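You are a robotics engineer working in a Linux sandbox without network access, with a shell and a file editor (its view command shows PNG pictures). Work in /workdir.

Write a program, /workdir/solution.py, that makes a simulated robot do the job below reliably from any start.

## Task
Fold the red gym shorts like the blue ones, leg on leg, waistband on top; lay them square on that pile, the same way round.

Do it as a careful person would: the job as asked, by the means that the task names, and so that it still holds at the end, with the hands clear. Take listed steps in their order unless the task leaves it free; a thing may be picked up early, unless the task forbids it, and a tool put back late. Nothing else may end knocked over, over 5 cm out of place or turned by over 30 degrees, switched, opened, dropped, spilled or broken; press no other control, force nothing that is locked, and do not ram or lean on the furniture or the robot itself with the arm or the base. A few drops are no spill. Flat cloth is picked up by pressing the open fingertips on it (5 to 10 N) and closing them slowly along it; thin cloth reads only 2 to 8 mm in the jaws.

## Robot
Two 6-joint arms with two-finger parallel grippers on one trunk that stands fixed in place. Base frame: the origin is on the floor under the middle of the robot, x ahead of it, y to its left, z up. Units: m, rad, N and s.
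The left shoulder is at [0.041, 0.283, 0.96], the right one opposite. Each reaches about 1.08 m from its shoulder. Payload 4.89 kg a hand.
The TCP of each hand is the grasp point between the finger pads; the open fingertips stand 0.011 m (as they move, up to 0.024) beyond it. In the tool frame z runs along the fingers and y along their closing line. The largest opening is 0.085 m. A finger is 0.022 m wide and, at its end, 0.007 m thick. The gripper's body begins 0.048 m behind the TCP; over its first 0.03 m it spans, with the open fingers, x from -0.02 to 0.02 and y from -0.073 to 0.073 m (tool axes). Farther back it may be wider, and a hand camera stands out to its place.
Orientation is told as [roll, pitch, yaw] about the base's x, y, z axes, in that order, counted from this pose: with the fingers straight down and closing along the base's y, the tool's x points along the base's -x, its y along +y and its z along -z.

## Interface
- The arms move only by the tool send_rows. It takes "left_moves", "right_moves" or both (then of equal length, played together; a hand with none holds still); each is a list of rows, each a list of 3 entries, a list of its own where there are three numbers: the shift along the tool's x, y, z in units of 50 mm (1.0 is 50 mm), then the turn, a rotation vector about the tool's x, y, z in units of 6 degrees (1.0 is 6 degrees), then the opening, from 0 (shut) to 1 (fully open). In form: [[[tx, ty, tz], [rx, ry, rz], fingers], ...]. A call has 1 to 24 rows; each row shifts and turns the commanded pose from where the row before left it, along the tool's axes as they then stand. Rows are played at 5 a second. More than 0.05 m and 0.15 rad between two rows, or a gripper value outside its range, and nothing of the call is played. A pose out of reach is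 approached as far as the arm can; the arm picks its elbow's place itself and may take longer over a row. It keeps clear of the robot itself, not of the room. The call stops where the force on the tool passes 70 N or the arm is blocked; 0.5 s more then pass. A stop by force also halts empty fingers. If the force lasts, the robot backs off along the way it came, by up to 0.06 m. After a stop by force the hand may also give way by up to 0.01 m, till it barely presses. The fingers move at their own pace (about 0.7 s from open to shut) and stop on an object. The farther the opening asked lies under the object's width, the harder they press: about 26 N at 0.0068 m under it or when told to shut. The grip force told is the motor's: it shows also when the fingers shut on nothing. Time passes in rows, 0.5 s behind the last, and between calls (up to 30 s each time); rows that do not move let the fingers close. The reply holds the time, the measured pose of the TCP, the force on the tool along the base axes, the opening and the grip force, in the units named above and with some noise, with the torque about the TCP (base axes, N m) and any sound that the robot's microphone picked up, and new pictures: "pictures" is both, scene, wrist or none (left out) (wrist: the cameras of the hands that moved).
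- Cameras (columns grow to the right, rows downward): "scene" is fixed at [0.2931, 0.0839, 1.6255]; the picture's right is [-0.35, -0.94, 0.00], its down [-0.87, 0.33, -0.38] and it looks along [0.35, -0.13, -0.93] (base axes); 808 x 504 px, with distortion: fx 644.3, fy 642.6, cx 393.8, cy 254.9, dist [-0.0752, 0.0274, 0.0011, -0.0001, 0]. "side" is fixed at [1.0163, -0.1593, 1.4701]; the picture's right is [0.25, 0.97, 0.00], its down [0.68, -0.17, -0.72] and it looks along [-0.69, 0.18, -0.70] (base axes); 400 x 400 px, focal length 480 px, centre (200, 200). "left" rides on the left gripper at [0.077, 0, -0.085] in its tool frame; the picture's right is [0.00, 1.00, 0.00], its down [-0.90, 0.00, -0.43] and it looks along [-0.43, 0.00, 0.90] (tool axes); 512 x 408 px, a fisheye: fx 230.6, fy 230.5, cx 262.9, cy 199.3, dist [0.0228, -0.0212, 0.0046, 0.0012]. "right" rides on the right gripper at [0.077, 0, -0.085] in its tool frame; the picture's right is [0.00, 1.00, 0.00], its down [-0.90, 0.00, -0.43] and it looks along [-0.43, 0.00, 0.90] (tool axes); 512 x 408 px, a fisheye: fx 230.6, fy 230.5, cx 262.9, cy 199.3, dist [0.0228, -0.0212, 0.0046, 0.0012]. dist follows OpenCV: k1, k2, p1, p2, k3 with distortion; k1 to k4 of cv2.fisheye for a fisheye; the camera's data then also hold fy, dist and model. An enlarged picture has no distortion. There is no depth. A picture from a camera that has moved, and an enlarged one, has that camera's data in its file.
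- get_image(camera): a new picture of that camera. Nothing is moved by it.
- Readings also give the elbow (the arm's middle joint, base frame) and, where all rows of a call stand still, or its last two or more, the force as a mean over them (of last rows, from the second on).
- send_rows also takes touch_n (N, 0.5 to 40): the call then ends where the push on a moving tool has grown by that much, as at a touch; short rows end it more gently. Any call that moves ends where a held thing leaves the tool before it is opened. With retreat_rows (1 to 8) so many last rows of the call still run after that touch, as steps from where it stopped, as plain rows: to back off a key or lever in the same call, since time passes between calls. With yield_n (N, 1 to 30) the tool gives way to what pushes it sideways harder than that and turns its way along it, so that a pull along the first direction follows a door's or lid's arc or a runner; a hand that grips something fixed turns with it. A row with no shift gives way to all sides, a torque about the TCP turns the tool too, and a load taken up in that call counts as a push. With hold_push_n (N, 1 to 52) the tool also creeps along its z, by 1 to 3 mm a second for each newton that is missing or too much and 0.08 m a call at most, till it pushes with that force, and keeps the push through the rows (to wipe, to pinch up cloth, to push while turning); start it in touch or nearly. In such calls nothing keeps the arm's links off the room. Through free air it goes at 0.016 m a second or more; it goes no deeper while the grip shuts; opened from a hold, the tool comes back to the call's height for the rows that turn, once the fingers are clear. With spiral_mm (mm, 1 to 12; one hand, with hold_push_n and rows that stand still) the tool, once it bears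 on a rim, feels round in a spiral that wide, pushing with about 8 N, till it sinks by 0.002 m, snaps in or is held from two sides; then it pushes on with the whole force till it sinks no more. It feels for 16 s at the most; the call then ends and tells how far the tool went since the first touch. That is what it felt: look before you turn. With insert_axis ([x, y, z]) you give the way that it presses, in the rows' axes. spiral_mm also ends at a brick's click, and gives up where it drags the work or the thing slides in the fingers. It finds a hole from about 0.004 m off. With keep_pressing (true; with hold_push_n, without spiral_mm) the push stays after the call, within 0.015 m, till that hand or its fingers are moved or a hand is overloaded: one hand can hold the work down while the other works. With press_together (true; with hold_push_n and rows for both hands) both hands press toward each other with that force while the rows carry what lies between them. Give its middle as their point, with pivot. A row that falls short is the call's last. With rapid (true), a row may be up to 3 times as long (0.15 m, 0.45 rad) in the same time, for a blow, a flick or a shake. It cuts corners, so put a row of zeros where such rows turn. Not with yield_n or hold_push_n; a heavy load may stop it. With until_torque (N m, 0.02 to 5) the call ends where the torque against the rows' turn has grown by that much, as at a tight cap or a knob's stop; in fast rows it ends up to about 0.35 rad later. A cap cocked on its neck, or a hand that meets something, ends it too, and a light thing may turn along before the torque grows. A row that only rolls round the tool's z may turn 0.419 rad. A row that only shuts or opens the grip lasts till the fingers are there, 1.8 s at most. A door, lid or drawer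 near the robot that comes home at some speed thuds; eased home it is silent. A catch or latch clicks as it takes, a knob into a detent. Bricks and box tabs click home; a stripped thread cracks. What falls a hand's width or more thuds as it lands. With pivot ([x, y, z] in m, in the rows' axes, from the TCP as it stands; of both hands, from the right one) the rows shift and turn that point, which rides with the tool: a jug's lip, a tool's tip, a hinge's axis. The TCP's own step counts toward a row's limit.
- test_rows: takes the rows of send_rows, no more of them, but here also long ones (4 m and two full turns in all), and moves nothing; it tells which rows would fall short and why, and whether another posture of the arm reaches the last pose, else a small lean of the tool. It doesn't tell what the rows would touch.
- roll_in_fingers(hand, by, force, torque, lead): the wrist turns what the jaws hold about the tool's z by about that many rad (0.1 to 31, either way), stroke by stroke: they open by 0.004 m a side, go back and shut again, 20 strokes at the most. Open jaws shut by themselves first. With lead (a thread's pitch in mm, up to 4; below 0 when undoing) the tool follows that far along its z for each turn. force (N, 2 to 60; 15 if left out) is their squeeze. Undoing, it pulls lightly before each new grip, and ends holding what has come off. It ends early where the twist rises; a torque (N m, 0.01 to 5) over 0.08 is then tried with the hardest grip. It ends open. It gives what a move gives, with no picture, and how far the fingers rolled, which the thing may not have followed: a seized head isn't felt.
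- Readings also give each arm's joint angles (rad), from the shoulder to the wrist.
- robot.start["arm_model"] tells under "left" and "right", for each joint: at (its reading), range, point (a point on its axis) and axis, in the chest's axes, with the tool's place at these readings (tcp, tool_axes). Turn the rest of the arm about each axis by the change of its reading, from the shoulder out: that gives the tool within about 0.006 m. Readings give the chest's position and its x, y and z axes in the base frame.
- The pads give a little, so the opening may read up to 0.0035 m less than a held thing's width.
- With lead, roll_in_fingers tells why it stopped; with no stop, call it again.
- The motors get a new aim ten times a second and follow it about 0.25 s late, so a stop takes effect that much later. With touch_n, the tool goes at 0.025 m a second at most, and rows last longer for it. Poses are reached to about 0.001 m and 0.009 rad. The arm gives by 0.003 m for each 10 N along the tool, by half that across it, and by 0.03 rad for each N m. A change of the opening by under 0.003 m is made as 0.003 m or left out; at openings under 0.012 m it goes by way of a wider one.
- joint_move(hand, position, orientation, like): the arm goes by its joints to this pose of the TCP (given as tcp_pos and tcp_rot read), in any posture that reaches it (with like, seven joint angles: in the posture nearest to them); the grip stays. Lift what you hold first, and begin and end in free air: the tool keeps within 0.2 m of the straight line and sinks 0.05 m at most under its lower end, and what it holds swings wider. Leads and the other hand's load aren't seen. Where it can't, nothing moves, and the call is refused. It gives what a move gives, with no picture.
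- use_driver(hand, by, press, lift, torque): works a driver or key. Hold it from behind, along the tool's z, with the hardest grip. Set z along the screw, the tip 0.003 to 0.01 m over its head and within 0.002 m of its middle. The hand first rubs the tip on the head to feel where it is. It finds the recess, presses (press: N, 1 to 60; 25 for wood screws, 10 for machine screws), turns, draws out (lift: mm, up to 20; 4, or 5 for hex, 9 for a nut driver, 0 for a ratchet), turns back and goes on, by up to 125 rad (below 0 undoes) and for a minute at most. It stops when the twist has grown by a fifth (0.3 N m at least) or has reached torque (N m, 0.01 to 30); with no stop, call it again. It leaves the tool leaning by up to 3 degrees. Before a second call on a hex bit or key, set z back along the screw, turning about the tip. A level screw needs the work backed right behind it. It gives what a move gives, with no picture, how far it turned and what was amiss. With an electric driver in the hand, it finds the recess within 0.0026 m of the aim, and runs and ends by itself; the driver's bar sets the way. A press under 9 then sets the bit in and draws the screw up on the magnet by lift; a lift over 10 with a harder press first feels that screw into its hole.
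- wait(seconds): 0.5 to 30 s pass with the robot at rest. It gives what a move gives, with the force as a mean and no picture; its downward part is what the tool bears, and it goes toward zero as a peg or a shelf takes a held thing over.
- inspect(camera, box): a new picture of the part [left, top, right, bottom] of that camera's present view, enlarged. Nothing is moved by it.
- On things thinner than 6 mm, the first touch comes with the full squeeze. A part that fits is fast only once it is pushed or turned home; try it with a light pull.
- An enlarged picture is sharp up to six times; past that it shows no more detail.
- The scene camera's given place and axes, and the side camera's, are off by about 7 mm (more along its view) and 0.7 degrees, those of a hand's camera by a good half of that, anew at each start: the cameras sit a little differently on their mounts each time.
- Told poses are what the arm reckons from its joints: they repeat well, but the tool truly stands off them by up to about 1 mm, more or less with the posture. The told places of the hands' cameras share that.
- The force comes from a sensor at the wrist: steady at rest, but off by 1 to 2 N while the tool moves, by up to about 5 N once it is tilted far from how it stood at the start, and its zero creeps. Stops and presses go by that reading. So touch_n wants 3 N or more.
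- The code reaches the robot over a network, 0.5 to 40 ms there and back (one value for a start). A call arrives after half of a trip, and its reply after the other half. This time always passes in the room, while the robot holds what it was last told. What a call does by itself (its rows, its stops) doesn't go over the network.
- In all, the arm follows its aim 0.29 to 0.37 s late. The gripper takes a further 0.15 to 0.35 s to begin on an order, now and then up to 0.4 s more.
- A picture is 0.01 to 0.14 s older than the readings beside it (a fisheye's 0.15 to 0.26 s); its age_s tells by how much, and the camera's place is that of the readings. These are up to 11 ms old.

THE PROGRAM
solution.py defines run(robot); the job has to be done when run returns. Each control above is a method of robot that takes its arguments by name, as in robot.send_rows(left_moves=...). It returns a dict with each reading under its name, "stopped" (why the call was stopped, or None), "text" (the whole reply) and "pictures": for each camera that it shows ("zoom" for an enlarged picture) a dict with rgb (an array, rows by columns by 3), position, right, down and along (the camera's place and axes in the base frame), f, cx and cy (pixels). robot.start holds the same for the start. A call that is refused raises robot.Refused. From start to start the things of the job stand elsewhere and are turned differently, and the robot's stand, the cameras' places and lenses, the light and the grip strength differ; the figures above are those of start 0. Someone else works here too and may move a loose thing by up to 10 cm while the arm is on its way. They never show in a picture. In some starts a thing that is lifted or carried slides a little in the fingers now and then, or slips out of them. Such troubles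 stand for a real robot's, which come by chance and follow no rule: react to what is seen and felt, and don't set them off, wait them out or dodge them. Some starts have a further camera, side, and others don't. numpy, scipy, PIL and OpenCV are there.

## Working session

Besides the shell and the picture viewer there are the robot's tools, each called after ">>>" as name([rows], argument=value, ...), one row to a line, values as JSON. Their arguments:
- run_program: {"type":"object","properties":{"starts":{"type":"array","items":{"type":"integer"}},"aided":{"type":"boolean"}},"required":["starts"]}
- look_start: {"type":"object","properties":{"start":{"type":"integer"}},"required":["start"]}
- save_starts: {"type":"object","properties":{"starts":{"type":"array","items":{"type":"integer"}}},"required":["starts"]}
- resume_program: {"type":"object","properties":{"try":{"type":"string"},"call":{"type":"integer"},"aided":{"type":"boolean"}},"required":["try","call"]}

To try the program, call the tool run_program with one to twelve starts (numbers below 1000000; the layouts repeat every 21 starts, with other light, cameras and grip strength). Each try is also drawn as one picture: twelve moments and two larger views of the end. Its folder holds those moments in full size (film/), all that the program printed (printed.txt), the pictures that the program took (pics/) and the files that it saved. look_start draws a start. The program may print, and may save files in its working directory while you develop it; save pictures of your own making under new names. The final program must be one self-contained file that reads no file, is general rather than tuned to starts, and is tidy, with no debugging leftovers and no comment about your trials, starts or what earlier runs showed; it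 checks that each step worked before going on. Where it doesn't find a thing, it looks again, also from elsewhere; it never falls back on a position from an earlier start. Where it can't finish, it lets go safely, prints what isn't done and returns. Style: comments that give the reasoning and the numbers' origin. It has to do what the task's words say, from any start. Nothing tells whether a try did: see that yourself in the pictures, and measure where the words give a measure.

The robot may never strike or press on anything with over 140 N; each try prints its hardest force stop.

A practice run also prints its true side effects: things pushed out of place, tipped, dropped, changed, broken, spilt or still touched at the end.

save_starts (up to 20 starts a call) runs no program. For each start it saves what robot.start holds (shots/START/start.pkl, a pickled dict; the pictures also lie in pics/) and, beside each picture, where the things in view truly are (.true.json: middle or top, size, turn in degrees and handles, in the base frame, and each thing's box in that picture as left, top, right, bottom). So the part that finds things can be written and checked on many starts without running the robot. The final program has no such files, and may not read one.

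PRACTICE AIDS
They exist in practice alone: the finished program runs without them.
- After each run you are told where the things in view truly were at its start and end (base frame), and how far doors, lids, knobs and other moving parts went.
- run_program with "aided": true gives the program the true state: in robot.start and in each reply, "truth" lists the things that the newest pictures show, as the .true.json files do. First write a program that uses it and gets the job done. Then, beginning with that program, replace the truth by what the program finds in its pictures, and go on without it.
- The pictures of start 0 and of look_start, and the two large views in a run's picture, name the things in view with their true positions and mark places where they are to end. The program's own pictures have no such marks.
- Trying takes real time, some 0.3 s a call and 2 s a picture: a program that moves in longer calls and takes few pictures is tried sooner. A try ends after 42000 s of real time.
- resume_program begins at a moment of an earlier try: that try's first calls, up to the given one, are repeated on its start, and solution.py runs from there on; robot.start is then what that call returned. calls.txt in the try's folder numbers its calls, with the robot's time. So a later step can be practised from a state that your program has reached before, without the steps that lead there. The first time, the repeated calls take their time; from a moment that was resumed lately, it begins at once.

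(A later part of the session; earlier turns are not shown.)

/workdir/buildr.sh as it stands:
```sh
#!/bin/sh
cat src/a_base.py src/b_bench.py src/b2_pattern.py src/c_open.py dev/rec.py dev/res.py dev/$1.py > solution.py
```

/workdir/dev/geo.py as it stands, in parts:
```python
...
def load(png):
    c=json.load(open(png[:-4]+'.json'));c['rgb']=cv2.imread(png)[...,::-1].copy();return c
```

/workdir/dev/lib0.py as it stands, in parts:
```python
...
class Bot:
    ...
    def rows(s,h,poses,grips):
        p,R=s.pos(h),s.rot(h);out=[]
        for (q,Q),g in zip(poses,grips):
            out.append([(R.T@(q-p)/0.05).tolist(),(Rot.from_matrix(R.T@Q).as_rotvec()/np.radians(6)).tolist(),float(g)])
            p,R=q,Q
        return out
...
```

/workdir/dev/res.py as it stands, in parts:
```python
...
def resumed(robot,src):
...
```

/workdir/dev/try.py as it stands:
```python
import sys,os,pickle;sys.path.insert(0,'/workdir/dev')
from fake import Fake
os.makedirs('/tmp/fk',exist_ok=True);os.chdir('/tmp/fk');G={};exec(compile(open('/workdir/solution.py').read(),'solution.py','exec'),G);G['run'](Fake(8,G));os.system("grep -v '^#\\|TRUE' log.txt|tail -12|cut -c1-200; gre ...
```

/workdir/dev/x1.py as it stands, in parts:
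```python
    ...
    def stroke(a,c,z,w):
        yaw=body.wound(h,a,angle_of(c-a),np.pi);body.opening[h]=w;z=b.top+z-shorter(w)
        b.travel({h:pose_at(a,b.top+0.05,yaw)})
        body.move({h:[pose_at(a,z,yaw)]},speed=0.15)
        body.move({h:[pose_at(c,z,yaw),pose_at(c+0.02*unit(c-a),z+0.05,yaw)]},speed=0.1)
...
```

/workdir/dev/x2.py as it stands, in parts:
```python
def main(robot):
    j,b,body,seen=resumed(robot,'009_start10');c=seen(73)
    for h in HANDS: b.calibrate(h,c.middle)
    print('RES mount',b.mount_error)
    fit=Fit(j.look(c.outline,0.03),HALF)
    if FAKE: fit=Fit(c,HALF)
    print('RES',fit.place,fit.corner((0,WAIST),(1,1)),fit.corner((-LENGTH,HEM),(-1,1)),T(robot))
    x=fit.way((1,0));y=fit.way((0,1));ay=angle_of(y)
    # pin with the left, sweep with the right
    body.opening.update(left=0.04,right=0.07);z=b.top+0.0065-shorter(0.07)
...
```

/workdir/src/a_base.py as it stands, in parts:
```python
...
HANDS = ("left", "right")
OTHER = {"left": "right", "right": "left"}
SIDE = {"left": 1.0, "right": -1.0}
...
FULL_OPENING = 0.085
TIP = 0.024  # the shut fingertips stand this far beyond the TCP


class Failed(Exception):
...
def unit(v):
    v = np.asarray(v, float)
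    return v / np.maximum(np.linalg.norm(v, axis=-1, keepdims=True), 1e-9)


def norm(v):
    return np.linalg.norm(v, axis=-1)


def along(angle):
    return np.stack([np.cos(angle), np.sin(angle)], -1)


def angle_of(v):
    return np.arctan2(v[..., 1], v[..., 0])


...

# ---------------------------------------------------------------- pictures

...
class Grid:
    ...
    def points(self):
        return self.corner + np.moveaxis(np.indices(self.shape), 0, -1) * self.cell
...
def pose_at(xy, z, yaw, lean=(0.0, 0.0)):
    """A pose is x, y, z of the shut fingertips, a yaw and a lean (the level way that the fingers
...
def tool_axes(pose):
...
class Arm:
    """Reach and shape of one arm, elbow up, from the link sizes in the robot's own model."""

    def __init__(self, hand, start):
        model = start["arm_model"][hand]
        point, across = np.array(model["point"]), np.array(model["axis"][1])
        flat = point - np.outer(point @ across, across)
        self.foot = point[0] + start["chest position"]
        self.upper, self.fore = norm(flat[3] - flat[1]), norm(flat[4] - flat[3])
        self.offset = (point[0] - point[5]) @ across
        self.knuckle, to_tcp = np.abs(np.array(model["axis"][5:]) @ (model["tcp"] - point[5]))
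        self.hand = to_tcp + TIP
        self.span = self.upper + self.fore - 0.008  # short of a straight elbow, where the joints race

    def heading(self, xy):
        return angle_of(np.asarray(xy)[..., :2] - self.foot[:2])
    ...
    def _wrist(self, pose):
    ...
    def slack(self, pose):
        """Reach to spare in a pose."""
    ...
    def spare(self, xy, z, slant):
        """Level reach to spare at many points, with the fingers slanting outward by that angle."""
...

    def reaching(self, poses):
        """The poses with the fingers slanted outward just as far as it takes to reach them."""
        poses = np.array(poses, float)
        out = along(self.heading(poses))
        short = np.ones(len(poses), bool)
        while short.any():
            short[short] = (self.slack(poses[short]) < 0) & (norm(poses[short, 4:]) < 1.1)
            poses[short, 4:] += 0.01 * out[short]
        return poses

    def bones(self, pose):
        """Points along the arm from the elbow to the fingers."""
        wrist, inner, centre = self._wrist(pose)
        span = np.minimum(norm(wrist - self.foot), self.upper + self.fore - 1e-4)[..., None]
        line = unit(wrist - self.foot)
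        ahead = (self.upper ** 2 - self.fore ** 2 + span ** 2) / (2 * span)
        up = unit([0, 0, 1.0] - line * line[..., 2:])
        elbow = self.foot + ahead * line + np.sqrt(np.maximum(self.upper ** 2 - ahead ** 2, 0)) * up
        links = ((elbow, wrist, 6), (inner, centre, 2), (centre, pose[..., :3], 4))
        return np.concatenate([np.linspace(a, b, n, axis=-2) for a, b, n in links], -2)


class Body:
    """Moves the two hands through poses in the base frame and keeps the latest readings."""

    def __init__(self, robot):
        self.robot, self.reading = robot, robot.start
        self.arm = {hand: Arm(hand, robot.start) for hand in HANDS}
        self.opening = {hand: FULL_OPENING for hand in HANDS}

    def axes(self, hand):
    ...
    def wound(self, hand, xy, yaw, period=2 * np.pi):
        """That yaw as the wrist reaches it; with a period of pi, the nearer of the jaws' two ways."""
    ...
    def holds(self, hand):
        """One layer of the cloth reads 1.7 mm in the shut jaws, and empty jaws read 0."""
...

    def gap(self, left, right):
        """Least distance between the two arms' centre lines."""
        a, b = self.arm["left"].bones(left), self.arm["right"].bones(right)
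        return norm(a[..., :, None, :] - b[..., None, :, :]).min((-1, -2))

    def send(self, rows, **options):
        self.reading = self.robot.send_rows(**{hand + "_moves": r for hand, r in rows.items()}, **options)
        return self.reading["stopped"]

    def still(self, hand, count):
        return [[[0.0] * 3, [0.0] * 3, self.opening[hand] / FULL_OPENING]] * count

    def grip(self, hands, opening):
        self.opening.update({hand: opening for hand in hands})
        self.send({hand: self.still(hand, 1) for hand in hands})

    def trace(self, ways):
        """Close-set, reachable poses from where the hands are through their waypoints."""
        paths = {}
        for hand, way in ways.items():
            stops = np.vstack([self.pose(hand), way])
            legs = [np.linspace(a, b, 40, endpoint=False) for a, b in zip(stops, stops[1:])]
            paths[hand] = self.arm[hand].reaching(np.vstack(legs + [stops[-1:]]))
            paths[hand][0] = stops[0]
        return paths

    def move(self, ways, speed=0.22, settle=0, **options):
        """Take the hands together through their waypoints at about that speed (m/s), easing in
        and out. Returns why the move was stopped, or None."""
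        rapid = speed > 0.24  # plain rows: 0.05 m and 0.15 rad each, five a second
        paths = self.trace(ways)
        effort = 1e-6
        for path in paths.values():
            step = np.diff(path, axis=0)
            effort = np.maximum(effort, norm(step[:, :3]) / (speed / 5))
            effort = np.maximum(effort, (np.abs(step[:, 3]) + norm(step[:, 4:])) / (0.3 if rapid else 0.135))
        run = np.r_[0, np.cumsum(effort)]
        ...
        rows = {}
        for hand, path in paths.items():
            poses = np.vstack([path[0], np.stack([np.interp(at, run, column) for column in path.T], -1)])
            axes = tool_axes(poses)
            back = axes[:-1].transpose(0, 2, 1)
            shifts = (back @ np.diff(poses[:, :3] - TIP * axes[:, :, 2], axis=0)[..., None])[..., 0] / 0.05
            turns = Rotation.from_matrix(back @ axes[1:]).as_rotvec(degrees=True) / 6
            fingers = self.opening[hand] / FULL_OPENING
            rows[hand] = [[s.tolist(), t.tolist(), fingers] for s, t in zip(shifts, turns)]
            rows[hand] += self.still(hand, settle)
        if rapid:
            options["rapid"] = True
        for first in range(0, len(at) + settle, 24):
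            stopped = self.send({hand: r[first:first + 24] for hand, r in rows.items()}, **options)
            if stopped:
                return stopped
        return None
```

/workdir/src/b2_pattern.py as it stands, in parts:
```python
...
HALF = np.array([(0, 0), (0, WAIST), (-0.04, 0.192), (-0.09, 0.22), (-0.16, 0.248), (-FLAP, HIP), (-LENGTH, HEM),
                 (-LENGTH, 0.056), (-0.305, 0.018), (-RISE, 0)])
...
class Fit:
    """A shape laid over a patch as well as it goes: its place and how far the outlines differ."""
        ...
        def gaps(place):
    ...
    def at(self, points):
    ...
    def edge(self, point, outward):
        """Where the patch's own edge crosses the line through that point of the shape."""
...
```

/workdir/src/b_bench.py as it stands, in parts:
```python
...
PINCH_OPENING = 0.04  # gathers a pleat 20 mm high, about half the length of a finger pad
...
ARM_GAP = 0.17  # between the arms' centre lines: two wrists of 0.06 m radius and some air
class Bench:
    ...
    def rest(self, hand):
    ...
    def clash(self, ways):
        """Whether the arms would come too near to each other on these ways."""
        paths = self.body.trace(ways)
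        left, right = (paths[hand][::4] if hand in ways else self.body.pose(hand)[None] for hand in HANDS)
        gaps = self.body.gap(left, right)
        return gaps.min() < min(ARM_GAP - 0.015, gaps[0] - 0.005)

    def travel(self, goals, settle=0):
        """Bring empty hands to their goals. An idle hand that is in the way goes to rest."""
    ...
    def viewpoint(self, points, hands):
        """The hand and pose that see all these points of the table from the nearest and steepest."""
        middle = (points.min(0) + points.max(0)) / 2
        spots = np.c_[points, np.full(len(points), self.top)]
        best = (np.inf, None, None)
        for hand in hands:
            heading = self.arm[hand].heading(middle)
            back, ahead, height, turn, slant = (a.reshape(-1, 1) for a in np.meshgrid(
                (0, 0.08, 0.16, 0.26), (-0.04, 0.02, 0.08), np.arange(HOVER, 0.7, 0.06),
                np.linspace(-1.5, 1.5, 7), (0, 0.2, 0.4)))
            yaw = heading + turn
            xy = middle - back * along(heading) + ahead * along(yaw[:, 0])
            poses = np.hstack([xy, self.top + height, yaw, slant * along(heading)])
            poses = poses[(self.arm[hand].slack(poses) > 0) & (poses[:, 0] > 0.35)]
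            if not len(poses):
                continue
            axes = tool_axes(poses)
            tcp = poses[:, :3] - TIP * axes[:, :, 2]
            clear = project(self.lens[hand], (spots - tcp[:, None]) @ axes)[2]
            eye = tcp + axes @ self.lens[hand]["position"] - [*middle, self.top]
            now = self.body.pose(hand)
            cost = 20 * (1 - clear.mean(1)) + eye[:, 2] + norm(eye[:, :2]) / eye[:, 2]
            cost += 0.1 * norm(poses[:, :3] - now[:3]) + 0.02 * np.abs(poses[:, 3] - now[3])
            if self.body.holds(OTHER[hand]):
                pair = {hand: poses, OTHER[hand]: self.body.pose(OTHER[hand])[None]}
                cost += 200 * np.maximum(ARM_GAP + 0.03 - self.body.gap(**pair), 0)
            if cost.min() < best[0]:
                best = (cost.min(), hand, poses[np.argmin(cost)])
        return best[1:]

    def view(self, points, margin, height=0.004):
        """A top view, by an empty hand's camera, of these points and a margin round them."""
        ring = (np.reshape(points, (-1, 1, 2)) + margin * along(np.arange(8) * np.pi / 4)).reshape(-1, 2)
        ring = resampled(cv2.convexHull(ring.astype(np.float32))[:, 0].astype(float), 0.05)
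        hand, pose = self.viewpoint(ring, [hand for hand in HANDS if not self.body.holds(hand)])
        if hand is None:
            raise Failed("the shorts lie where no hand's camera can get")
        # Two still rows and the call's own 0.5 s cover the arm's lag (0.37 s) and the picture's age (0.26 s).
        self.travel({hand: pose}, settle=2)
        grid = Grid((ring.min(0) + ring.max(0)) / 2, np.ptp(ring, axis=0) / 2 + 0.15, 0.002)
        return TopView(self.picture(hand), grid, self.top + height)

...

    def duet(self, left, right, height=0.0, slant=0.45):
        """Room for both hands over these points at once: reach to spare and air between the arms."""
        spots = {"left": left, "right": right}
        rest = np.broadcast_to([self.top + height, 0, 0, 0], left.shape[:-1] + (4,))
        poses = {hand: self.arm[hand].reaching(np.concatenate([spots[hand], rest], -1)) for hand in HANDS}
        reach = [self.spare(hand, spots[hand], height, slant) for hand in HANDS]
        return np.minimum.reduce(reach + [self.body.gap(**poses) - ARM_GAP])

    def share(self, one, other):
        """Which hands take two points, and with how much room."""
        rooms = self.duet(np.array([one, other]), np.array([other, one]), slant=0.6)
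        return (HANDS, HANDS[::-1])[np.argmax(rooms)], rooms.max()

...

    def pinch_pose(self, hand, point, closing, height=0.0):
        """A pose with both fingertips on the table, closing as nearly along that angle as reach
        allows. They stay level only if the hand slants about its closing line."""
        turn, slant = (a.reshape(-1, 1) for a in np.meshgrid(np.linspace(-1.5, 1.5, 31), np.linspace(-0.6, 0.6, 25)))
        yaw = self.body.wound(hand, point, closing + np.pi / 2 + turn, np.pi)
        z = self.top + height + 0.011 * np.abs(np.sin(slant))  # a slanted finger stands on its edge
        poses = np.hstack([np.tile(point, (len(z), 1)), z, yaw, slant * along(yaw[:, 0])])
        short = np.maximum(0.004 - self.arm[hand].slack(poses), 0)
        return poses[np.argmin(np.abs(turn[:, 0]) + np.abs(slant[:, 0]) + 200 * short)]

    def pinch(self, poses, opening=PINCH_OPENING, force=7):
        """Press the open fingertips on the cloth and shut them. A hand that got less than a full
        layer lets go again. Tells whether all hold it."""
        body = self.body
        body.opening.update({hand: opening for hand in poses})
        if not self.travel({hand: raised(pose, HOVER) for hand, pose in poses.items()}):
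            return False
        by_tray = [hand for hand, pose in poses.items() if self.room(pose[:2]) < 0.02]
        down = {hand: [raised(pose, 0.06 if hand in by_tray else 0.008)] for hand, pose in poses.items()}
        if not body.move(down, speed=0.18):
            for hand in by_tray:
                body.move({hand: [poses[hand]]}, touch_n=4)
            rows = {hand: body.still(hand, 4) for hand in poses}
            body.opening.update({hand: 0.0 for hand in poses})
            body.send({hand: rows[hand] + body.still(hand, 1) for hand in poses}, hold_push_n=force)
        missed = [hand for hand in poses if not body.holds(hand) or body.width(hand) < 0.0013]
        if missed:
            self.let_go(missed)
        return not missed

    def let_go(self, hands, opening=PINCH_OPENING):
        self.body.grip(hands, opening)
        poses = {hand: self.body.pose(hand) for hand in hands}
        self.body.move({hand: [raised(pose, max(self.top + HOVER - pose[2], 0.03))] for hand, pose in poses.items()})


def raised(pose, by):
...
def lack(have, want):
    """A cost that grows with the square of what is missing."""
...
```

```bash
cd /workdir && cp -r src src_v1 && python - <<'E'
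import re
p='src/a_base.py';s=open(p).read()
s=s.replace('''TIP = 0.024  # the shut fingertips stand this far beyond the TCP
''','''TIP = 0.024  # the shut fingertips stand this far beyond the TCP
AIR = 0.045  # kept between the two arms
''')
a=s.index('    def reaching(self, poses):');b=s.index('class Body:')
s=s[:a]+'''    def reaching(self, poses):
        """The poses with the fingers slanted outward just as far as it takes to reach them, and with
        the wrist's roll kept within its range of 3.05 rad."""
        poses = np.array(poses, float)
        out = along(self.heading(poses))
        for _ in range(40):
            short = np.where(norm(poses[:, 4:]) < 1.1, -self.slack(poses), 0)
            if short.max() < 0.0005:
                break
            poses[:, 4:] += np.clip(short / self.hand, 0, 0.1)[:, None] * out
        swivel = self.swivel(poses)
        poses[:, 3] = np.clip(poses[:, 3], swivel - 2.85, swivel + 2.85)
        return poses

    def balls(self, pose):
        """Centres of balls (of RADII) that cover the forearm, the wrist, the hand and its camera."""
        wrist, inner, centre = self._wrist(pose)
        span = np.minimum(norm(wrist - self.foot), self.upper + self.fore - 1e-4)[..., None]
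        line = unit(wrist - self.foot)
        ahead = (self.upper ** 2 - self.fore ** 2 + span ** 2) / (2 * span)
        up = unit([0, 0, 1.0] - line * line[..., 2:])
        elbow = self.foot + ahead * line + np.sqrt(np.maximum(self.upper ** 2 - ahead ** 2, 0)) * up
        hand = pose[..., None, :3] + self.HAND @ np.swapaxes(tool_axes(pose), -1, -2)
        return np.concatenate([np.linspace(elbow, wrist, 6, axis=-2), np.stack([inner, centre], -2), hand], -2)


'''+s[b:]
s=s.replace('''from the link sizes in the robot's own model."""
''','''from the link sizes in the robot's own model."""

    # From the fingertips, in the tool's axes: flange, palm, fingers, both knuckles and the camera.
    HAND = np.array([(0, 0, -0.19), (0, 0, -0.12), (0, 0, -0.02), (0, 0.04, -0.085), (0, -0.04, -0.085),
                     (0.077, 0, -0.115)])
    RADII = np.array([0.06] * 8 + [0.05, 0.045, 0.025, 0.03, 0.03, 0.03])
''')
a=s.index('    def gap(self, left, right):');b=s.index('    def send(self')
s=s[:a]+'''    def gap(self, left, right):
        """The air between the two arms."""
        a, b = self.arm["left"].balls(left), self.arm["right"].balls(right)
        return (norm(a[..., :, None, :] - b[..., None, :, :]) - Arm.RADII - Arm.RADII[:, None]).min((-1, -2))

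    def parted(self, left, right):
        """Two series of poses made reachable, with the wrists leaning apart where they lack air."""
        across = unit(left[:, :2] - right[:, :2])
        poses = {"left": left, "right": right}
        for _ in range(20):
            poses = {hand: self.arm[hand].reaching(poses[hand]) for hand in HANDS}
            short = AIR - self.gap(**poses)
            if short.max() < 0.002:
                break
            for hand, pose in poses.items():
                may_lean = (norm(pose[:, 4:]) < 0.6) & (self.arm[hand].slack(pose) > 0.01)
                pose[:, 4:] -= SIDE[hand] * (may_lean * np.clip(2 * short, 0, 0.035))[:, None] * across
        return poses

'''+s[b:]
a=s.index('    def trace(self, ways):');b=s.index('    def move(self')
s=s[:a]+'''    def trace(self, ways):
        """Close-set, reachable poses from where the hands are through their waypoints."""
        paths = {}
        for hand, way in ways.items():
            stops = np.vstack([self.pose(hand), way])
            legs = [np.linspace(a, b, max(40 // len(way), 10), endpoint=False) for a, b in zip(stops, stops[1:])]
            paths[hand] = self.arm[hand].reaching(np.vstack(legs + [stops[-1:]])[1:])
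        if len(paths) == 2:
            paths = self.parted(**paths)
        return {hand: np.vstack([self.pose(hand), path]) for hand, path in paths.items()}

'''+s[b:]
s=s.replace('''def move(self, ways, speed=0.22, settle=0, **options):
        """Take the hands together through their waypoints at about that speed (m/s), easing in
        and out. Returns why the move was stopped, or None."""''','''def move(self, ways, speed=0.22, pause=0, settle=0, **options):
        """Take the hands together through their waypoints at about that speed (m/s), easing in and
        out, with so many still rows before and after. Returns why the move was stopped, or None."""''')
s=s.replace('''            rows[hand] = [[s.tolist(), t.tolist(), fingers] for s, t in zip(shifts, turns)]
            rows[hand] += self.still(hand, settle)
''','''            moving = [[s.tolist(), t.tolist(), fingers] for s, t in zip(shifts, turns)]
            rows[hand] = self.still(hand, pause) + moving + self.still(hand, settle)
''').replace('range(0, len(at) + settle, 24)','range(0, pause + len(at) + settle, 24)')
open(p,'w').write(s)

p='src/b_bench.py';s=open(p).read()
s=re.sub(r'ARM_GAP = .*\n','',s)
s=s.replace('min(ARM_GAP - 0.015, gaps[0] - 0.005)','min(AIR / 2, gaps[0] - 0.005)').replace('ARM_GAP + 0.03','AIR + 0.03')
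a=s.index('    def duet(self');b=s.index('    def share(self')
s=s[:a]+'''    def duet(self, left, right, height=0.0, slant=0.45):
        """Room for both hands over these points at once: reach to spare, and air between the arms
        when the wrists lean apart a little."""
        spots, across = {"left": left, "right": right}, unit(left - right)
        level = np.full(len(left), self.top + height)
        poses = {hand: self.arm[hand].reaching(np.c_[spots[hand], level, 0 * level - SIDE[hand], -0.25 * SIDE[hand] * across])
                 for hand in HANDS}
        reach = [self.spare(hand, spots[hand], height, slant) for hand in HANDS]
        return np.minimum.reduce(reach + [self.body.gap(**poses) - AIR])

'''+s[b:]
a=s.index('    def pinch_pose(self');b=s.index('    def pinch(self')
s=s[:a]+'''    def stance(self, points, closing, turn=0.0, height=0.0):
        """Poses with both fingertips on the table at these points, closing as nearly along these
        angles as reach and the other arm allow. The tips stay level only if a hand slants about its
        closing line. The wrists keep room to turn by that much afterwards."""
        body, choices, costs = self.body, {}, {}
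        for hand, point in points.items():
            skew, slant = (a.ravel() for a in np.meshgrid(np.linspace(-1.5, 1.5, 31), np.linspace(-0.8, 0.8, 33)))
            yaw = body.wound(hand, point, closing[hand] + np.pi / 2 + skew + turn / 2, np.pi) - turn / 2
            z = self.top + height + 0.011 * np.abs(np.sin(slant))  # a slanted finger stands on its edge
            choices[hand] = np.c_[np.tile(point, (len(z), 1)), z, yaw, slant[:, None] * along(yaw)]
            costs[hand] = skew ** 2 + slant ** 2 + 1e5 * lack(self.arm[hand].slack(choices[hand]), 0.005)
            costs[hand] += 100 * lack(-slant, -0.6)  # any more, and the camera nears the table
        poses = {hand: body.pose(hand) for hand in HANDS if body.holds(hand)}
        for weight in (0, 30, 100, 300, 1000, 10000):  # rising, so that both hands give way alike
            for hand in points:
                cost = costs[hand]
                if weight and len(poses) == 2:
                    cost = cost + weight * lack(body.gap(**{**poses, hand: choices[hand]}), AIR + 0.005)
                poses[hand] = choices[hand][np.argmin(cost)]
        return {hand: poses[hand] for hand in points}

'''+s[b:]
s=s.replace('''    def let_go(self''','''    def stroke(self, lines, force=3, height=0.0):
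        """Draw the shut fingertips lightly over the cloth, each hand from its line's start to its end.
        A hand that stays put holds the cloth: the table's friction adds to its own."""
        body = self.body
        way = angle_of(lines["left"][0] - lines["right"][0]) if len(lines) == 2 else angle_of(np.subtract(*lines[[*lines][0]]))
        paths = {hand: self.arm[hand].reaching([pose_at(point, self.top + height + 0.008, body.wound(hand, line[0], way, np.pi))
                                               for point in line]) for hand, line in lines.items()}
        if len(paths) == 2:
            paths = body.parted(**paths)
        body.opening.update({hand: 0.0 for hand in lines})
        if not self.travel({hand: raised(path[0], 0.08) for hand, path in paths.items()}):
            return False
        stopped = body.move({hand: path[:1] for hand, path in paths.items()}, speed=0.15)
        stopped = stopped or body.move({hand: path[1:] for hand, path in paths.items()}, 0.08, pause=4, hold_push_n=force)
        body.move({hand: [raised(body.pose(hand), 0.1)] for hand in lines})
        body.opening.update({hand: PINCH_OPENING for hand in lines})
        return not stopped

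    def let_go(self''')
open(p,'w').write(s)
E
cat > dev/x3.py <<'E'

def main(robot):
    j,b,body,seen=resumed(robot,'009_start10');c=seen(73)
    b.mount_error={'left': np.array([ 0.00673356, -0.00395081,  0.        ]), 'right': np.array([ 0.00530176, -0.00584274,  0.        ])}
    def look(g=None):
        fit=Fit(j.look(j.cloth.outline,0.03),HALF,g)
        if FAKE: fit=Fit(c,HALF)
        print('RES',fit.place,fit.mean,fit.worst);return fit
    fit=look()
    for px,sx,f in ((-0.22,-0.22,3),(-0.3,-0.37,2),(-0.14,-0.11,3)):
        pin=fit.edge((max(px,-0.25),0),(0,-1))+0.025*fit.way((0,1))
        print('RES',b.stroke({'left':(pin,pin),'right':(fit.at((sx,0.15)),fit.at((sx+0.3*(sx-px),0.30)))},f))
        fit=look(fit.place)
    # plate drag away from the table's edge
    a=fit.edge((-0.24,0),(0,-1))+0.025*fit.way((0,1))
    b.stroke({'left':(a,a-0.1*fit.way((0,1)))},4)
    fit=look()
    o=robot.inspect(camera='left',box=[110,40,410,280]);print({k:v for k,v in o['pictures']['zoom'].items() if k!='rgb'},o['pictures']['zoom']['rgb'].shape)
FAKE='fk' in os.getcwd()
E
./buildr.sh x3 && python dev/try.py
```

```text
RES [0.67764782 0.36678583 1.69926884] 0.007369830599777918 0.022434288619432502
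RES [0.67764782 0.36678583 1.69926884] 0.007369830599777918 0.022434288619432502
Traceback (most recent call last):
  File "solution.py", line 972, in run
    try: main(Rec(robot))
         ~~~~^^^^^^^^^^^^
  File "solution.py", line 1010, in main
    o=robot.inspect(camera='left',box=[110,40,410,280]);print({k:v for k,v in o['pictures']['zoom'].items() if k!='rgb'},o['pictures']['zoom']['rgb'].shape)
  File "solution.py", line 955, in f
    o=getattr(s.r,name)(**k); s.note(o)
      ~~~~~~~^^^^^^^^^^
AttributeError: 'Fake' object has no attribute 'inspect'
#25 t=46.5 w=1 look>look>find>view>trave
CRASH pect(camera='left',box=[110,40,410,280]);print({k:v for k,v in o['pictures']['zoom'].items() if k!='rgb'},o['pictures']['zoom']['rgb'].shape)
  File "solution.py", line 955, in f
    o=getattr(s.r,name)(**k); s.note(o)
      ~~~~~~~^^^^^^^^^^
AttributeError: 'Fake' object has no attribute 'inspect'
```

```bash
cd /workdir && grep -v 'TRUE' /tmp/fk/log.txt | sed 's/F\[[^]]*\] MNone//g' | cut -c1-170 | head -34
```

```text
top 0.75
#1 t=2.1 w=0 look>look>find>view>travel n=8 {'rapid': True} l[0.643, 0.116, 1.034]  w0.085 
#2 get_image look>look>find>view>picture {'camera': 'left'}
RES [0.67764782 0.36678583 1.69926884] 0.007369830599777918 0.022434288619432502
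WARN slack 0.108 gap 0.043
#3 t=4.4 w=0 stroke>travel n=9 {'rapid': True} l[0.676, 0.145, 0.861]  w0.003 r[0.549, 0.128, 0.861]  w0.003 
WARN slack 0.154 gap 0.043
#4 t=5.9 w=0 stroke n=5  l[0.676, 0.145, 0.781]  w0.003 r[0.549, 0.128, 0.781]  w0.003 
WARN slack 0.168 gap 0.043
#5 t=9.6 w=0 stroke n=16 {'hold_push_n': 3} l[0.668, 0.144, 0.782]  w0.003 r[0.408, 0.11, 0.782]  w0.003 
WARN slack 0.231 gap 0.052
#6 t=10.9 w=0 stroke n=4  l[0.668, 0.144, 0.882]  w0.003 r[0.408, 0.11, 0.882]  w0.003 
RES True
WARN slack 0.037 gap 0.044
#7 t=13.6 w=0 look>look>find>view>travel n=11 {'rapid': True} l[0.42, 0.58, 1.174]  w0.04 r[0.667, 0.16, 0.974]  w0.04 
#8 get_image look>look>find>view>picture {'camera': 'right'}
RES [0.67764782 0.36678583 1.69926884] 0.007369830599777918 0.022434288619432502
WARN slack 0.054 gap 0.043
#9 t=15.9 w=0 stroke>travel n=9 {'rapid': True} l[0.67, 0.116, 0.862]  w0.003 r[0.574, -0.022, 0.862]  w0.003 
WARN slack 0.220 gap 0.044
#10 t=17.4 w=0 stroke n=5  l[0.67, 0.116, 0.782]  w0.003 r[0.574, -0.022, 0.782]  w0.003 
WARN slack 0.231 gap 0.044
#11 t=21.1 w=0 stroke n=16 {'hold_push_n': 2} l[0.668, 0.114, 0.782]  w0.003 r[0.43, -0.059, 0.782]  w0.003 
WARN slack 0.219 gap 0.124
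#12 t=22.4 w=0 stroke n=4  l[0.668, 0.114, 0.882]  w0.003 r[0.43, -0.059, 0.882]  w0.003 
RES True
WARN slack 0.034 gap 0.112
#13 t=25.1 w=1 look>look>find>view>travel n=11 {'rapid': True} l[0.42, 0.58, 1.174]  w0.04 r[0.676, 0.155, 0.974]  w0.04 
#14 get_image look>look>find>view>picture {'camera': 'right'}
RES [0.67764782 0.36678583 1.69926884] 0.007369830599777918 0.022434288619432502
WARN slack 0.044 gap 0.043
#15 t=27.4 w=1 stroke>travel n=9 {'rapid': True} l[0.671, 0.223, 0.861]  w0.003 r[0.536, 0.239, 0.861]  w0.003 
WARN slack 0.131 gap 0.043
#16 t=28.9 w=1 stroke n=5  l[0.671, 0.223, 0.781]  w0.003 r[0.536, 0.239, 0.781]  w0.003 
```

>>> resume_program(try="009_start10", call=73, aided=true)

```text
start 10: the program ran to its end; ended at 218 s after 28 calls; force stops 1, the hardest at 86 N; side effects: gym shorts on the floor; picture: runs/014_start10/film.png
truly, at the start (base frame, m): red gym shorts middle [0.658, -0.013, 0.782], its own corners (two of the hem, then the upper outer ends) [[0.697, -0.032, 0.751], [0.721, 0.09, 0.751], [0.619, 0.119, 0.756], [0.561, 0.002, 0.752]], the middle of its top edge [0.651, 0.067, 0.751], 19% lying open
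truly, at the end (base frame, m): red gym shorts middle [0.319, 0.132, 0.028], its own corners (two of the hem, then the upper outer ends) [[0.432, 0.213, 0.001], [0.351, 0.029, 0.002], [0.172, -0.012, 0.069], [0.276, 0.296, 0.001]], the middle of its top edge [0.183, 0.159, 0.018], 29% lying open
CRASH th = self.bench.find(TopView.red, points, margin)
                 ~~~~~~~~~~~~~~~^^^^^^^^^^^^^^^^^^^^^^^^^^^^^
  File "solution.py", line 476, in find
    raise Failed(f"the {colour.__name__} shorts are not to be seen on the table")
<run_path>.Failed: the red shorts are not to be seen on the table
```

```bash
cd /workdir; cat > dev/lg.sh <<'E'
#!/bin/sh
# lg.sh run start : compact log
grep -v TRUE /workdir/runs/$(printf %03d $1)_start$2/log.txt | sed 's/ w=[0-9]*//; s/ M\[[^]]*\]//g; s/, /,/g; s/{.rapid.: True}//' | cut -c1-${3:-210}
E
chmod +x dev/lg.sh; dev/lg.sh 14 10 | grep -v 'view>' | head -30;  ALL=1 python dev/sheet.py pics/a.png 400 0.36 4 '14:10:0..4'
```

```text
top 0.75
RES [0.67123547 0.36196344 1.69854877] 0.007508076043756634 0.028352065423483862
#3 t=176.4 stroke>travel n=7  l[0.67,0.14,0.861] F[0.7,0.2,0.7] w0.0 r[0.543,0.124,0.861] F[0.8,0.0,-0.2] w0.0 
#4 t=178.1 stroke n=5  l[0.669,0.14,0.781] F[1.0,-0.3,2.0] w0.0 r[0.543,0.124,0.782] F[-0.3,0.6,3.2] w0.0 
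#5 t=182.0 stroke n=16 {'hold_push_n': 3} l[0.662,0.139,0.779] F[0.4,-0.3,1.4] w0.0 r[0.403,0.106,0.776] F[0.9,0.5,-0.1] w0.0 
#6 t=183.5 stroke n=4  l[0.661,0.139,0.879] F[0.6,0.2,-0.1] w0.0 r[0.403,0.106,0.875] F[0.6,0.3,-1.2] w0.0 
RES True
RES [0.65243615 0.36362266 1.71910395] 0.0052486538360766045 0.023325940524955978
#11 t=189.4 stroke>travel n=6  l[0.656,0.114,0.861] F[0.3,0.2,0.6] w0.0 r[0.557,-0.027,0.861] F[-0.6,-0.3,-1.1] w0.0 
#12 t=191.1 stroke n=5  l[0.658,0.114,0.783] F[0.7,0.2,0.9] w0.0 r[0.557,-0.026,0.782] F[0.1,0.6,0.3] w0.0 
#13 t=195.0 stroke n=16 {'hold_push_n': 2} l[0.656,0.112,0.776] F[0.7,0.0,0.5] w0.0 r[0.414,-0.067,0.778] F[1.6,1.3,3.2] w0.0 
#14 t=196.5 stroke n=4  l[0.655,0.112,0.876] F[0.7,0.1,-0.3] w0.0 r[0.414,-0.067,0.878] F[0.2,0.4,-0.9] w0.0 
RES True
RES [0.64570928 0.29222266 1.51001016] 0.018524153156822567 0.05834252871327928
#17 t=200.9 stroke>travel n=7  l[0.612,0.152,0.861] F[0.7,0.3,0.8] w0.0 r[0.484,0.194,0.859] F[-0.3,1.1,-0.1] w0.0 
#18 t=202.6 stroke n=5  l[0.612,0.152,0.781] F[0.9,0.6,2.0] w0.0 r[0.483,0.193,0.781] F[-0.2,0.6,1.3] w0.0 
#19 t=205.8 stroke n=16 {'hold_push_n': 3} l[0.577,0.158,0.779] F[-18.9,4.1,4.4] w0.0 r[0.419,0.196,0.779] F[17.8,-3.2,0.5] w0.0 STOP stopped in row 14 (right hand): the force on the tool passed its limit at 86
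    EXTRA ['stops so far: 1,the hardest at 86 N']
#20 t=207.3 stroke n=4  l[0.576,0.158,0.875] F[-11.7,2.1,-0.8] w0.0 r[0.422,0.196,0.878] F[11.3,-2.0,-0.8] w0.0 
    EXTRA ['stops so far: 1,the hardest at 86 N']
RES False
    EXTRA ['stops so far: 1,the hardest at 86 N']
    EXTRA ['stops so far: 1,the hardest at 86 N']
    EXTRA ['stops so far: 1,the hardest at 86 N']
    EXTRA ['stops so far: 1,the hardest at 86 N']
Traceback (most recent call last):
  File "solution.py",line 972,in run
    try: main(Rec(robot))
         ~~~~^^^^^^^^^^^^
  File "solution.py",line 1005,in main
```

View /workdir/pics/a.png

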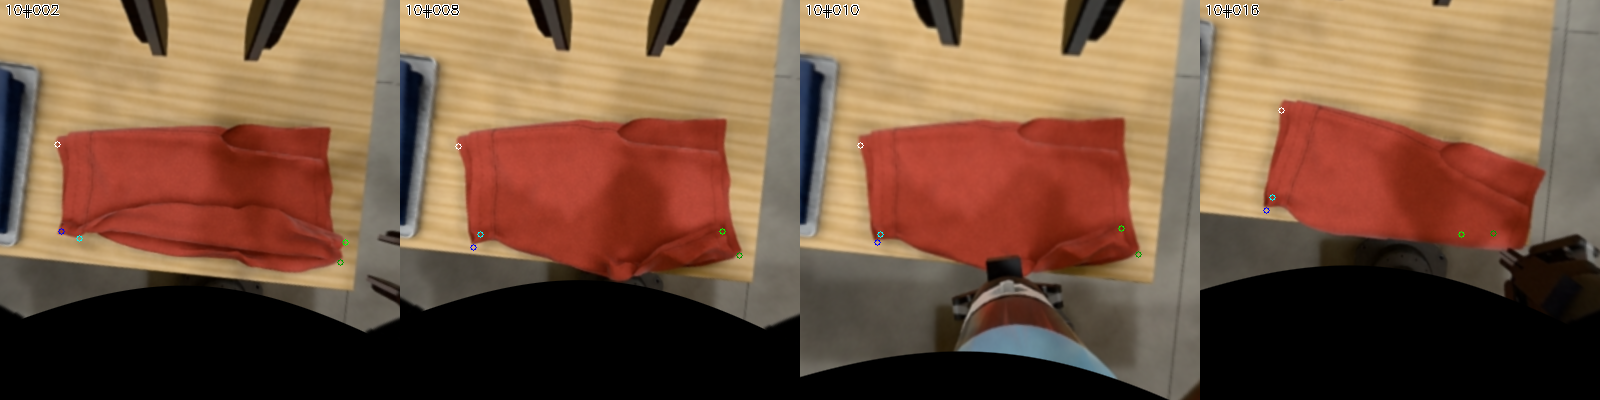

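```bash
cd /workdir && python - <<'E'
p='src/b_bench.py';s=open(p).read()
a=s.index('    def stroke(self');b=s.index('    def let_go(self')
s=s[:a]+'''    def stroke(self, lines, force=4, height=0.0, opening=0.025, across=True):
        """Draw the part-open fingertips lightly over the cloth, each hand from its line's start to its
        end. A hand whose line has no length holds the cloth down meanwhile."""
        body = self.body
        sliding = [hand for hand, (start, end) in lines.items() if norm(end - start) > 0]
        way = angle_of(np.subtract(*lines[sliding[0]])) + (0 if across else np.pi / 2)
        paths = {hand: self.arm[hand].reaching([pose_at(point, self.top + height + 0.007, body.wound(hand, line[0], way, np.pi))
                                               for point in line]) for hand, line in lines.items()}
        if len(paths) == 2:
            paths = body.parted(**paths)
        body.opening.update({hand: opening for hand in lines})
        if not self.travel({hand: raised(path[0], 0.08) for hand, path in paths.items()}):
            return False
        stopped = body.move({hand: path[:1] for hand, path in paths.items()}, speed=0.15)
        for hand in lines:
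            if hand not in sliding and not stopped:
                stopped = body.send({hand: body.still(hand, 3)}, hold_push_n=10, keep_pressing=True)
        stopped = stopped or body.move({hand: paths[hand][1:] for hand in sliding}, 0.08, pause=3, hold_push_n=force)
        body.move({hand: [raised(body.pose(hand), 0.1)] for hand in lines})
        return not stopped

'''+s[b:]
s=s.replace('''        self.travel({hand: pose}, settle=2)
        grid''','''        aside = {} if self.body.holds(OTHER[hand]) else {OTHER[hand]: self.rest(OTHER[hand])}
        self.travel({hand: pose, **aside}, settle=2)
        grid''')
open(p,'w').write(s)
E
cat > dev/x3.py <<'E'

def main(robot):
    j,b,body,seen=resumed(robot,'009_start10');c=seen(73)
    b.mount_error={'left': np.array([ 0.00673356, -0.00395081,  0.        ]), 'right': np.array([ 0.00530176, -0.00584274,  0.        ])}
    def look(g=None,m=0.04):
        fit=Fit(j.look(j.cloth.outline,m),HALF,g)
        if FAKE: fit=Fit(c,HALF)
        print('RES',fit.place,fit.mean,fit.worst);return fit
    fit=look()
    a=fit.edge((-0.24,0),(0,-1))+0.025*fit.way((0,1))
    b.stroke({'left':(a,a-0.12*fit.way((0,1)))},6,opening=0.07)
    fit=look(m=0.1)
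    for px,sx,f,ac in ((-0.25,-0.36,4,True),(-0.16,-0.16,4,False)):
        pin=fit.edge((max(px,-0.25),0),(0,-1))+0.025*fit.way((0,1))
        if sx<-0.3: pin=fit.at((sx,0.07))
        print('RES',b.stroke({'left':(pin,pin),'right':(fit.at((sx,0.17)),fit.at((sx,0.30)))},f,across=ac))
        fit=look(fit.place)
    o=robot.inspect(camera='left',box=[110,40,410,280]);print({k:v for k,v in o['pictures']['zoom'].items() if k!='rgb'},o['pictures']['zoom']['rgb'].shape)
    o=robot.inspect(camera='right',box=[60,10,460,330]);print({k:v for k,v in o['pictures']['zoom'].items() if k!='rgb'},o['pictures']['zoom']['rgb'].shape)
FAKE='fk' in os.getcwd()
E
./buildr.sh x3 && python dev/try.py | grep -v WARN | head -5
```

```text
RES [0.67764782 0.36678583 1.69926884] 0.007369830599777918 0.022434288619432502
Traceback (most recent call last):
  File "solution.py", line 976, in run
    try: main(Rec(robot))
         ~~~~^^^^^^^^^^^^
```

>>> resume_program(try="009_start10", call=73, aided=true)

```text
start 10: the program ran to its end; ended at 215 s after 24 calls; force stops 0; side effects: none; picture: runs/015_start10/film.png
truly, at the start (base frame, m): red gym shorts middle [0.658, -0.013, 0.782], its own corners (two of the hem, then the upper outer ends) [[0.697, -0.032, 0.751], [0.721, 0.09, 0.751], [0.619, 0.119, 0.756], [0.561, 0.002, 0.752]], the middle of its top edge [0.651, 0.067, 0.751], 19% lying open
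truly, at the end (base frame, m): red gym shorts middle [0.528, 0.109, 0.754], its own corners (two of the hem, then the upper outer ends) [[0.397, -0.096, 0.682], [0.435, -0.13, 0.764], [0.484, 0.324, 0.757], [0.459, 0.31, 0.782]], the middle of its top edge [0.63, 0.339, 0.772], 49% lying open
```

```bash
cd /workdir; dev/lg.sh 15 10 400 | grep -v 'view>' | head -30;  ALL=1 python dev/sheet.py pics/a.png 400 0.36 4 '15:10'
```

```text
top 0.75
RES [0.67143996 0.36170024 1.69831364] 0.007500628495112427 0.02669148235064513
#3 t=176.7 stroke>travel n=4  l[0.662,0.118,0.861] F[0.5,-0.3,0.3] w0.0705 
#4 t=178.4 stroke n=5  l[0.661,0.118,0.781] F[0.1,0.0,0.4] w0.0705 
#5 t=182.4 stroke n=13 {'hold_push_n': 6} l[0.78,0.134,0.766] F[-3.1,-1.0,8.5] w0.0712 
#6 t=183.4 stroke n=4  l[0.78,0.134,0.826] F[0.2,0.1,-0.3] w0.0705 STOP stopped in row 3 (left hand): the held thing left the tool; the commanded pose is now the measured one
RES [0.68515111 0.36389472 1.67887376] 0.004580820487439816 0.01638986750590694
#9 t=188.9 stroke>travel n=10  l[0.662,0.001,0.859] F[1.2,-0.2,0.9] w0.0256 r[0.546,-0.014,0.858] F[-0.5,-0.2,-0.2] w0.0248 
#10 t=190.6 stroke n=5  l[0.663,-0.0,0.78] F[1.4,0.1,2.6] w0.0256 r[0.546,-0.013,0.781] F[-0.2,0.1,5.6] w0.0248 
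#11 t=191.9 stroke n=3 {'hold_push_n': 10,'keep_pressing': True} l[0.663,-0.0,0.779] F[1.1,0.6,8.6] w0.0256 
#12 t=195.2 stroke n=13 {'hold_push_n': 4} r[0.429,-0.026,0.779] F[4.6,0.9,7.0] w0.0248 
#13 t=196.7 stroke n=4  l[0.662,-0.001,0.874] F[1.1,0.3,0.1] w0.0256 r[0.428,-0.025,0.876] F[-0.7,0.4,-1.6] w0.0248 
RES True
RES [0.67123705 0.35373515 1.65589412] 0.012353184461398275 0.04580011168361588
#16 t=202.6 stroke>travel n=10  l[0.654,0.192,0.86] F[0.8,0.2,0.0] w0.0256 r[0.509,0.18,0.86] F[0.1,0.3,0.6] w0.0248 
#17 t=204.3 stroke n=5  l[0.654,0.192,0.781] F[1.3,0.1,2.0] w0.0256 r[0.509,0.18,0.783] F[-1.2,-0.7,7.1] w0.0248 
#18 t=205.6 stroke n=3 {'hold_push_n': 10,'keep_pressing': True} l[0.654,0.192,0.78] F[2.9,-0.2,7.4] w0.0256 
#19 t=209.5 stroke n=13 {'hold_push_n': 4} r[0.387,0.169,0.774] F[-0.1,0.0,-1.0] w0.0248 
#20 t=211.7 stroke n=4  l[0.651,0.192,0.871] F[0.9,-0.2,0.1] w0.0248 r[0.387,0.168,0.873] F[0.0,-0.3,-1.5] w0.0248 
RES True
RES [0.64658332 0.35125981 1.66509657] 0.009401685881042707 0.04810165618053854
#23 inspect  {'camera': 'left','box': [110,40,410,280]}
{'position': array([0.3437,0.5813,1.2577]),'right': array([ 0.0034, 1.    ,-0.0046]),'down': array([ 0.9022,-0.0011, 0.4314]),'along': array([ 0.4314,-0.0057,-0.9022]),'f': 271.5,'cx': 263.0,'cy': 334.6,'age_s': 0.236} (512,512,3)
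#24 inspect  {'camera': 'right','box': [60,10,460,330]}
{'position': array([0.5342,0.107 ,1.1208]),'right': array([ 1.605e-01, 9.871e-01,-1.000e-04]),'down': array([ 0.8918,-0.1449, 0.4287]),'along': array([ 0.423 ,-0.0689,-0.9035]),'f': 119.4,'cx': 255.8,'cy': 255.8,'age_s': 0.171} (512,512,3)
```

View /workdir/pics/a.png

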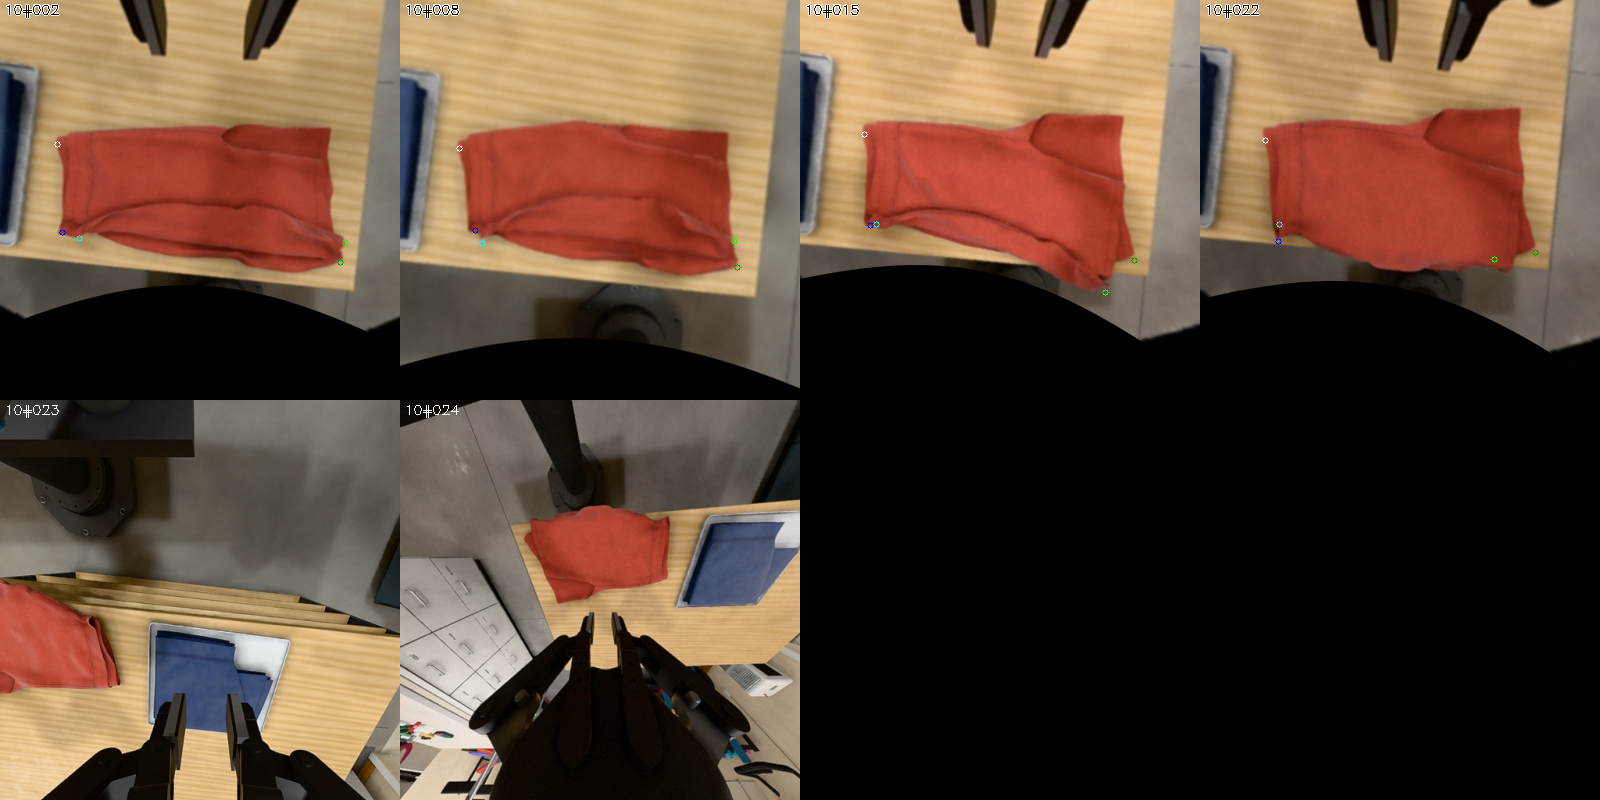

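```bash
cd /workdir && cat dev/plans.py; python - <<'E'
import pickle
S=pickle.load(open('/workdir/shots/1/start.pkl','rb'))
import json,glob
for t in json.load(open(glob.glob('/workdir/shots/1/pics/*scene.true.json')[0])): print(t)
E
```

```text
import sys,os,time;sys.path.insert(0,'/workdir/dev')
from fake import Fake
os.makedirs('/tmp/fk',exist_ok=True);os.chdir('/tmp/fk')
exec(open('/workdir/solution.py').read())
ims=[]
for i in (0,1,2,5,7,8,9,11,14,17,19,20):
    j=Job(Fake(i,globals()));b=j.bench;b.survey();j.look_at_pile();print(i,j.under,round(j.goal.mean,4),end=' ')
    shape = np.vstack([OPEN, resampled(OPEN, 0.12), FOLDED[-2:] * [1, j.under] + [0.03, 0]])
    t=time.time();place,side=j.plan_spread(0.31,shape,j.folding_room)
    im=np.zeros(b.map.shape+(3,),np.uint8);im[b.table>0]=(120,120,120);im[b.free>0]=(140,190,220)
    im=cv2.resize(im,None,fx=1.6,fy=1.6)
    px=lambda P:((np.asarray(P)-b.map.corner)/b.map.cell*1.6)[...,::-1].round().astype(np.int32)
    cv2.polylines(im,[px(placed(OPEN,place))],True,(0,0,255));cv2.polylines(im,[px(placed(FOLDED,place))],True,(0,0,120));cv2.polylines(im,[px(j.goal.at(FOLDED))],True,(255,0,0))
    for h in HANDS: cv2.circle(im,tuple(map(int,px(b.arm[h].foot[:2]))),int(1.02/0.005),(0,255,0));cv2.circle(im,tuple(map(int,px(b.arm[h].foot[:2]))),int(.93/0.005),(0,128,0))
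    im=im[::-1,::-1].copy();cv2.putText(im,str(i),(5,15),0,.5,(255,255,255));ims.append(im)
cv2.imwrite('/workdir/pics/a.png',np.vstack([np.hstack(ims[k:k+3]) for k in range(0,12,3)]))
time_s
things
```

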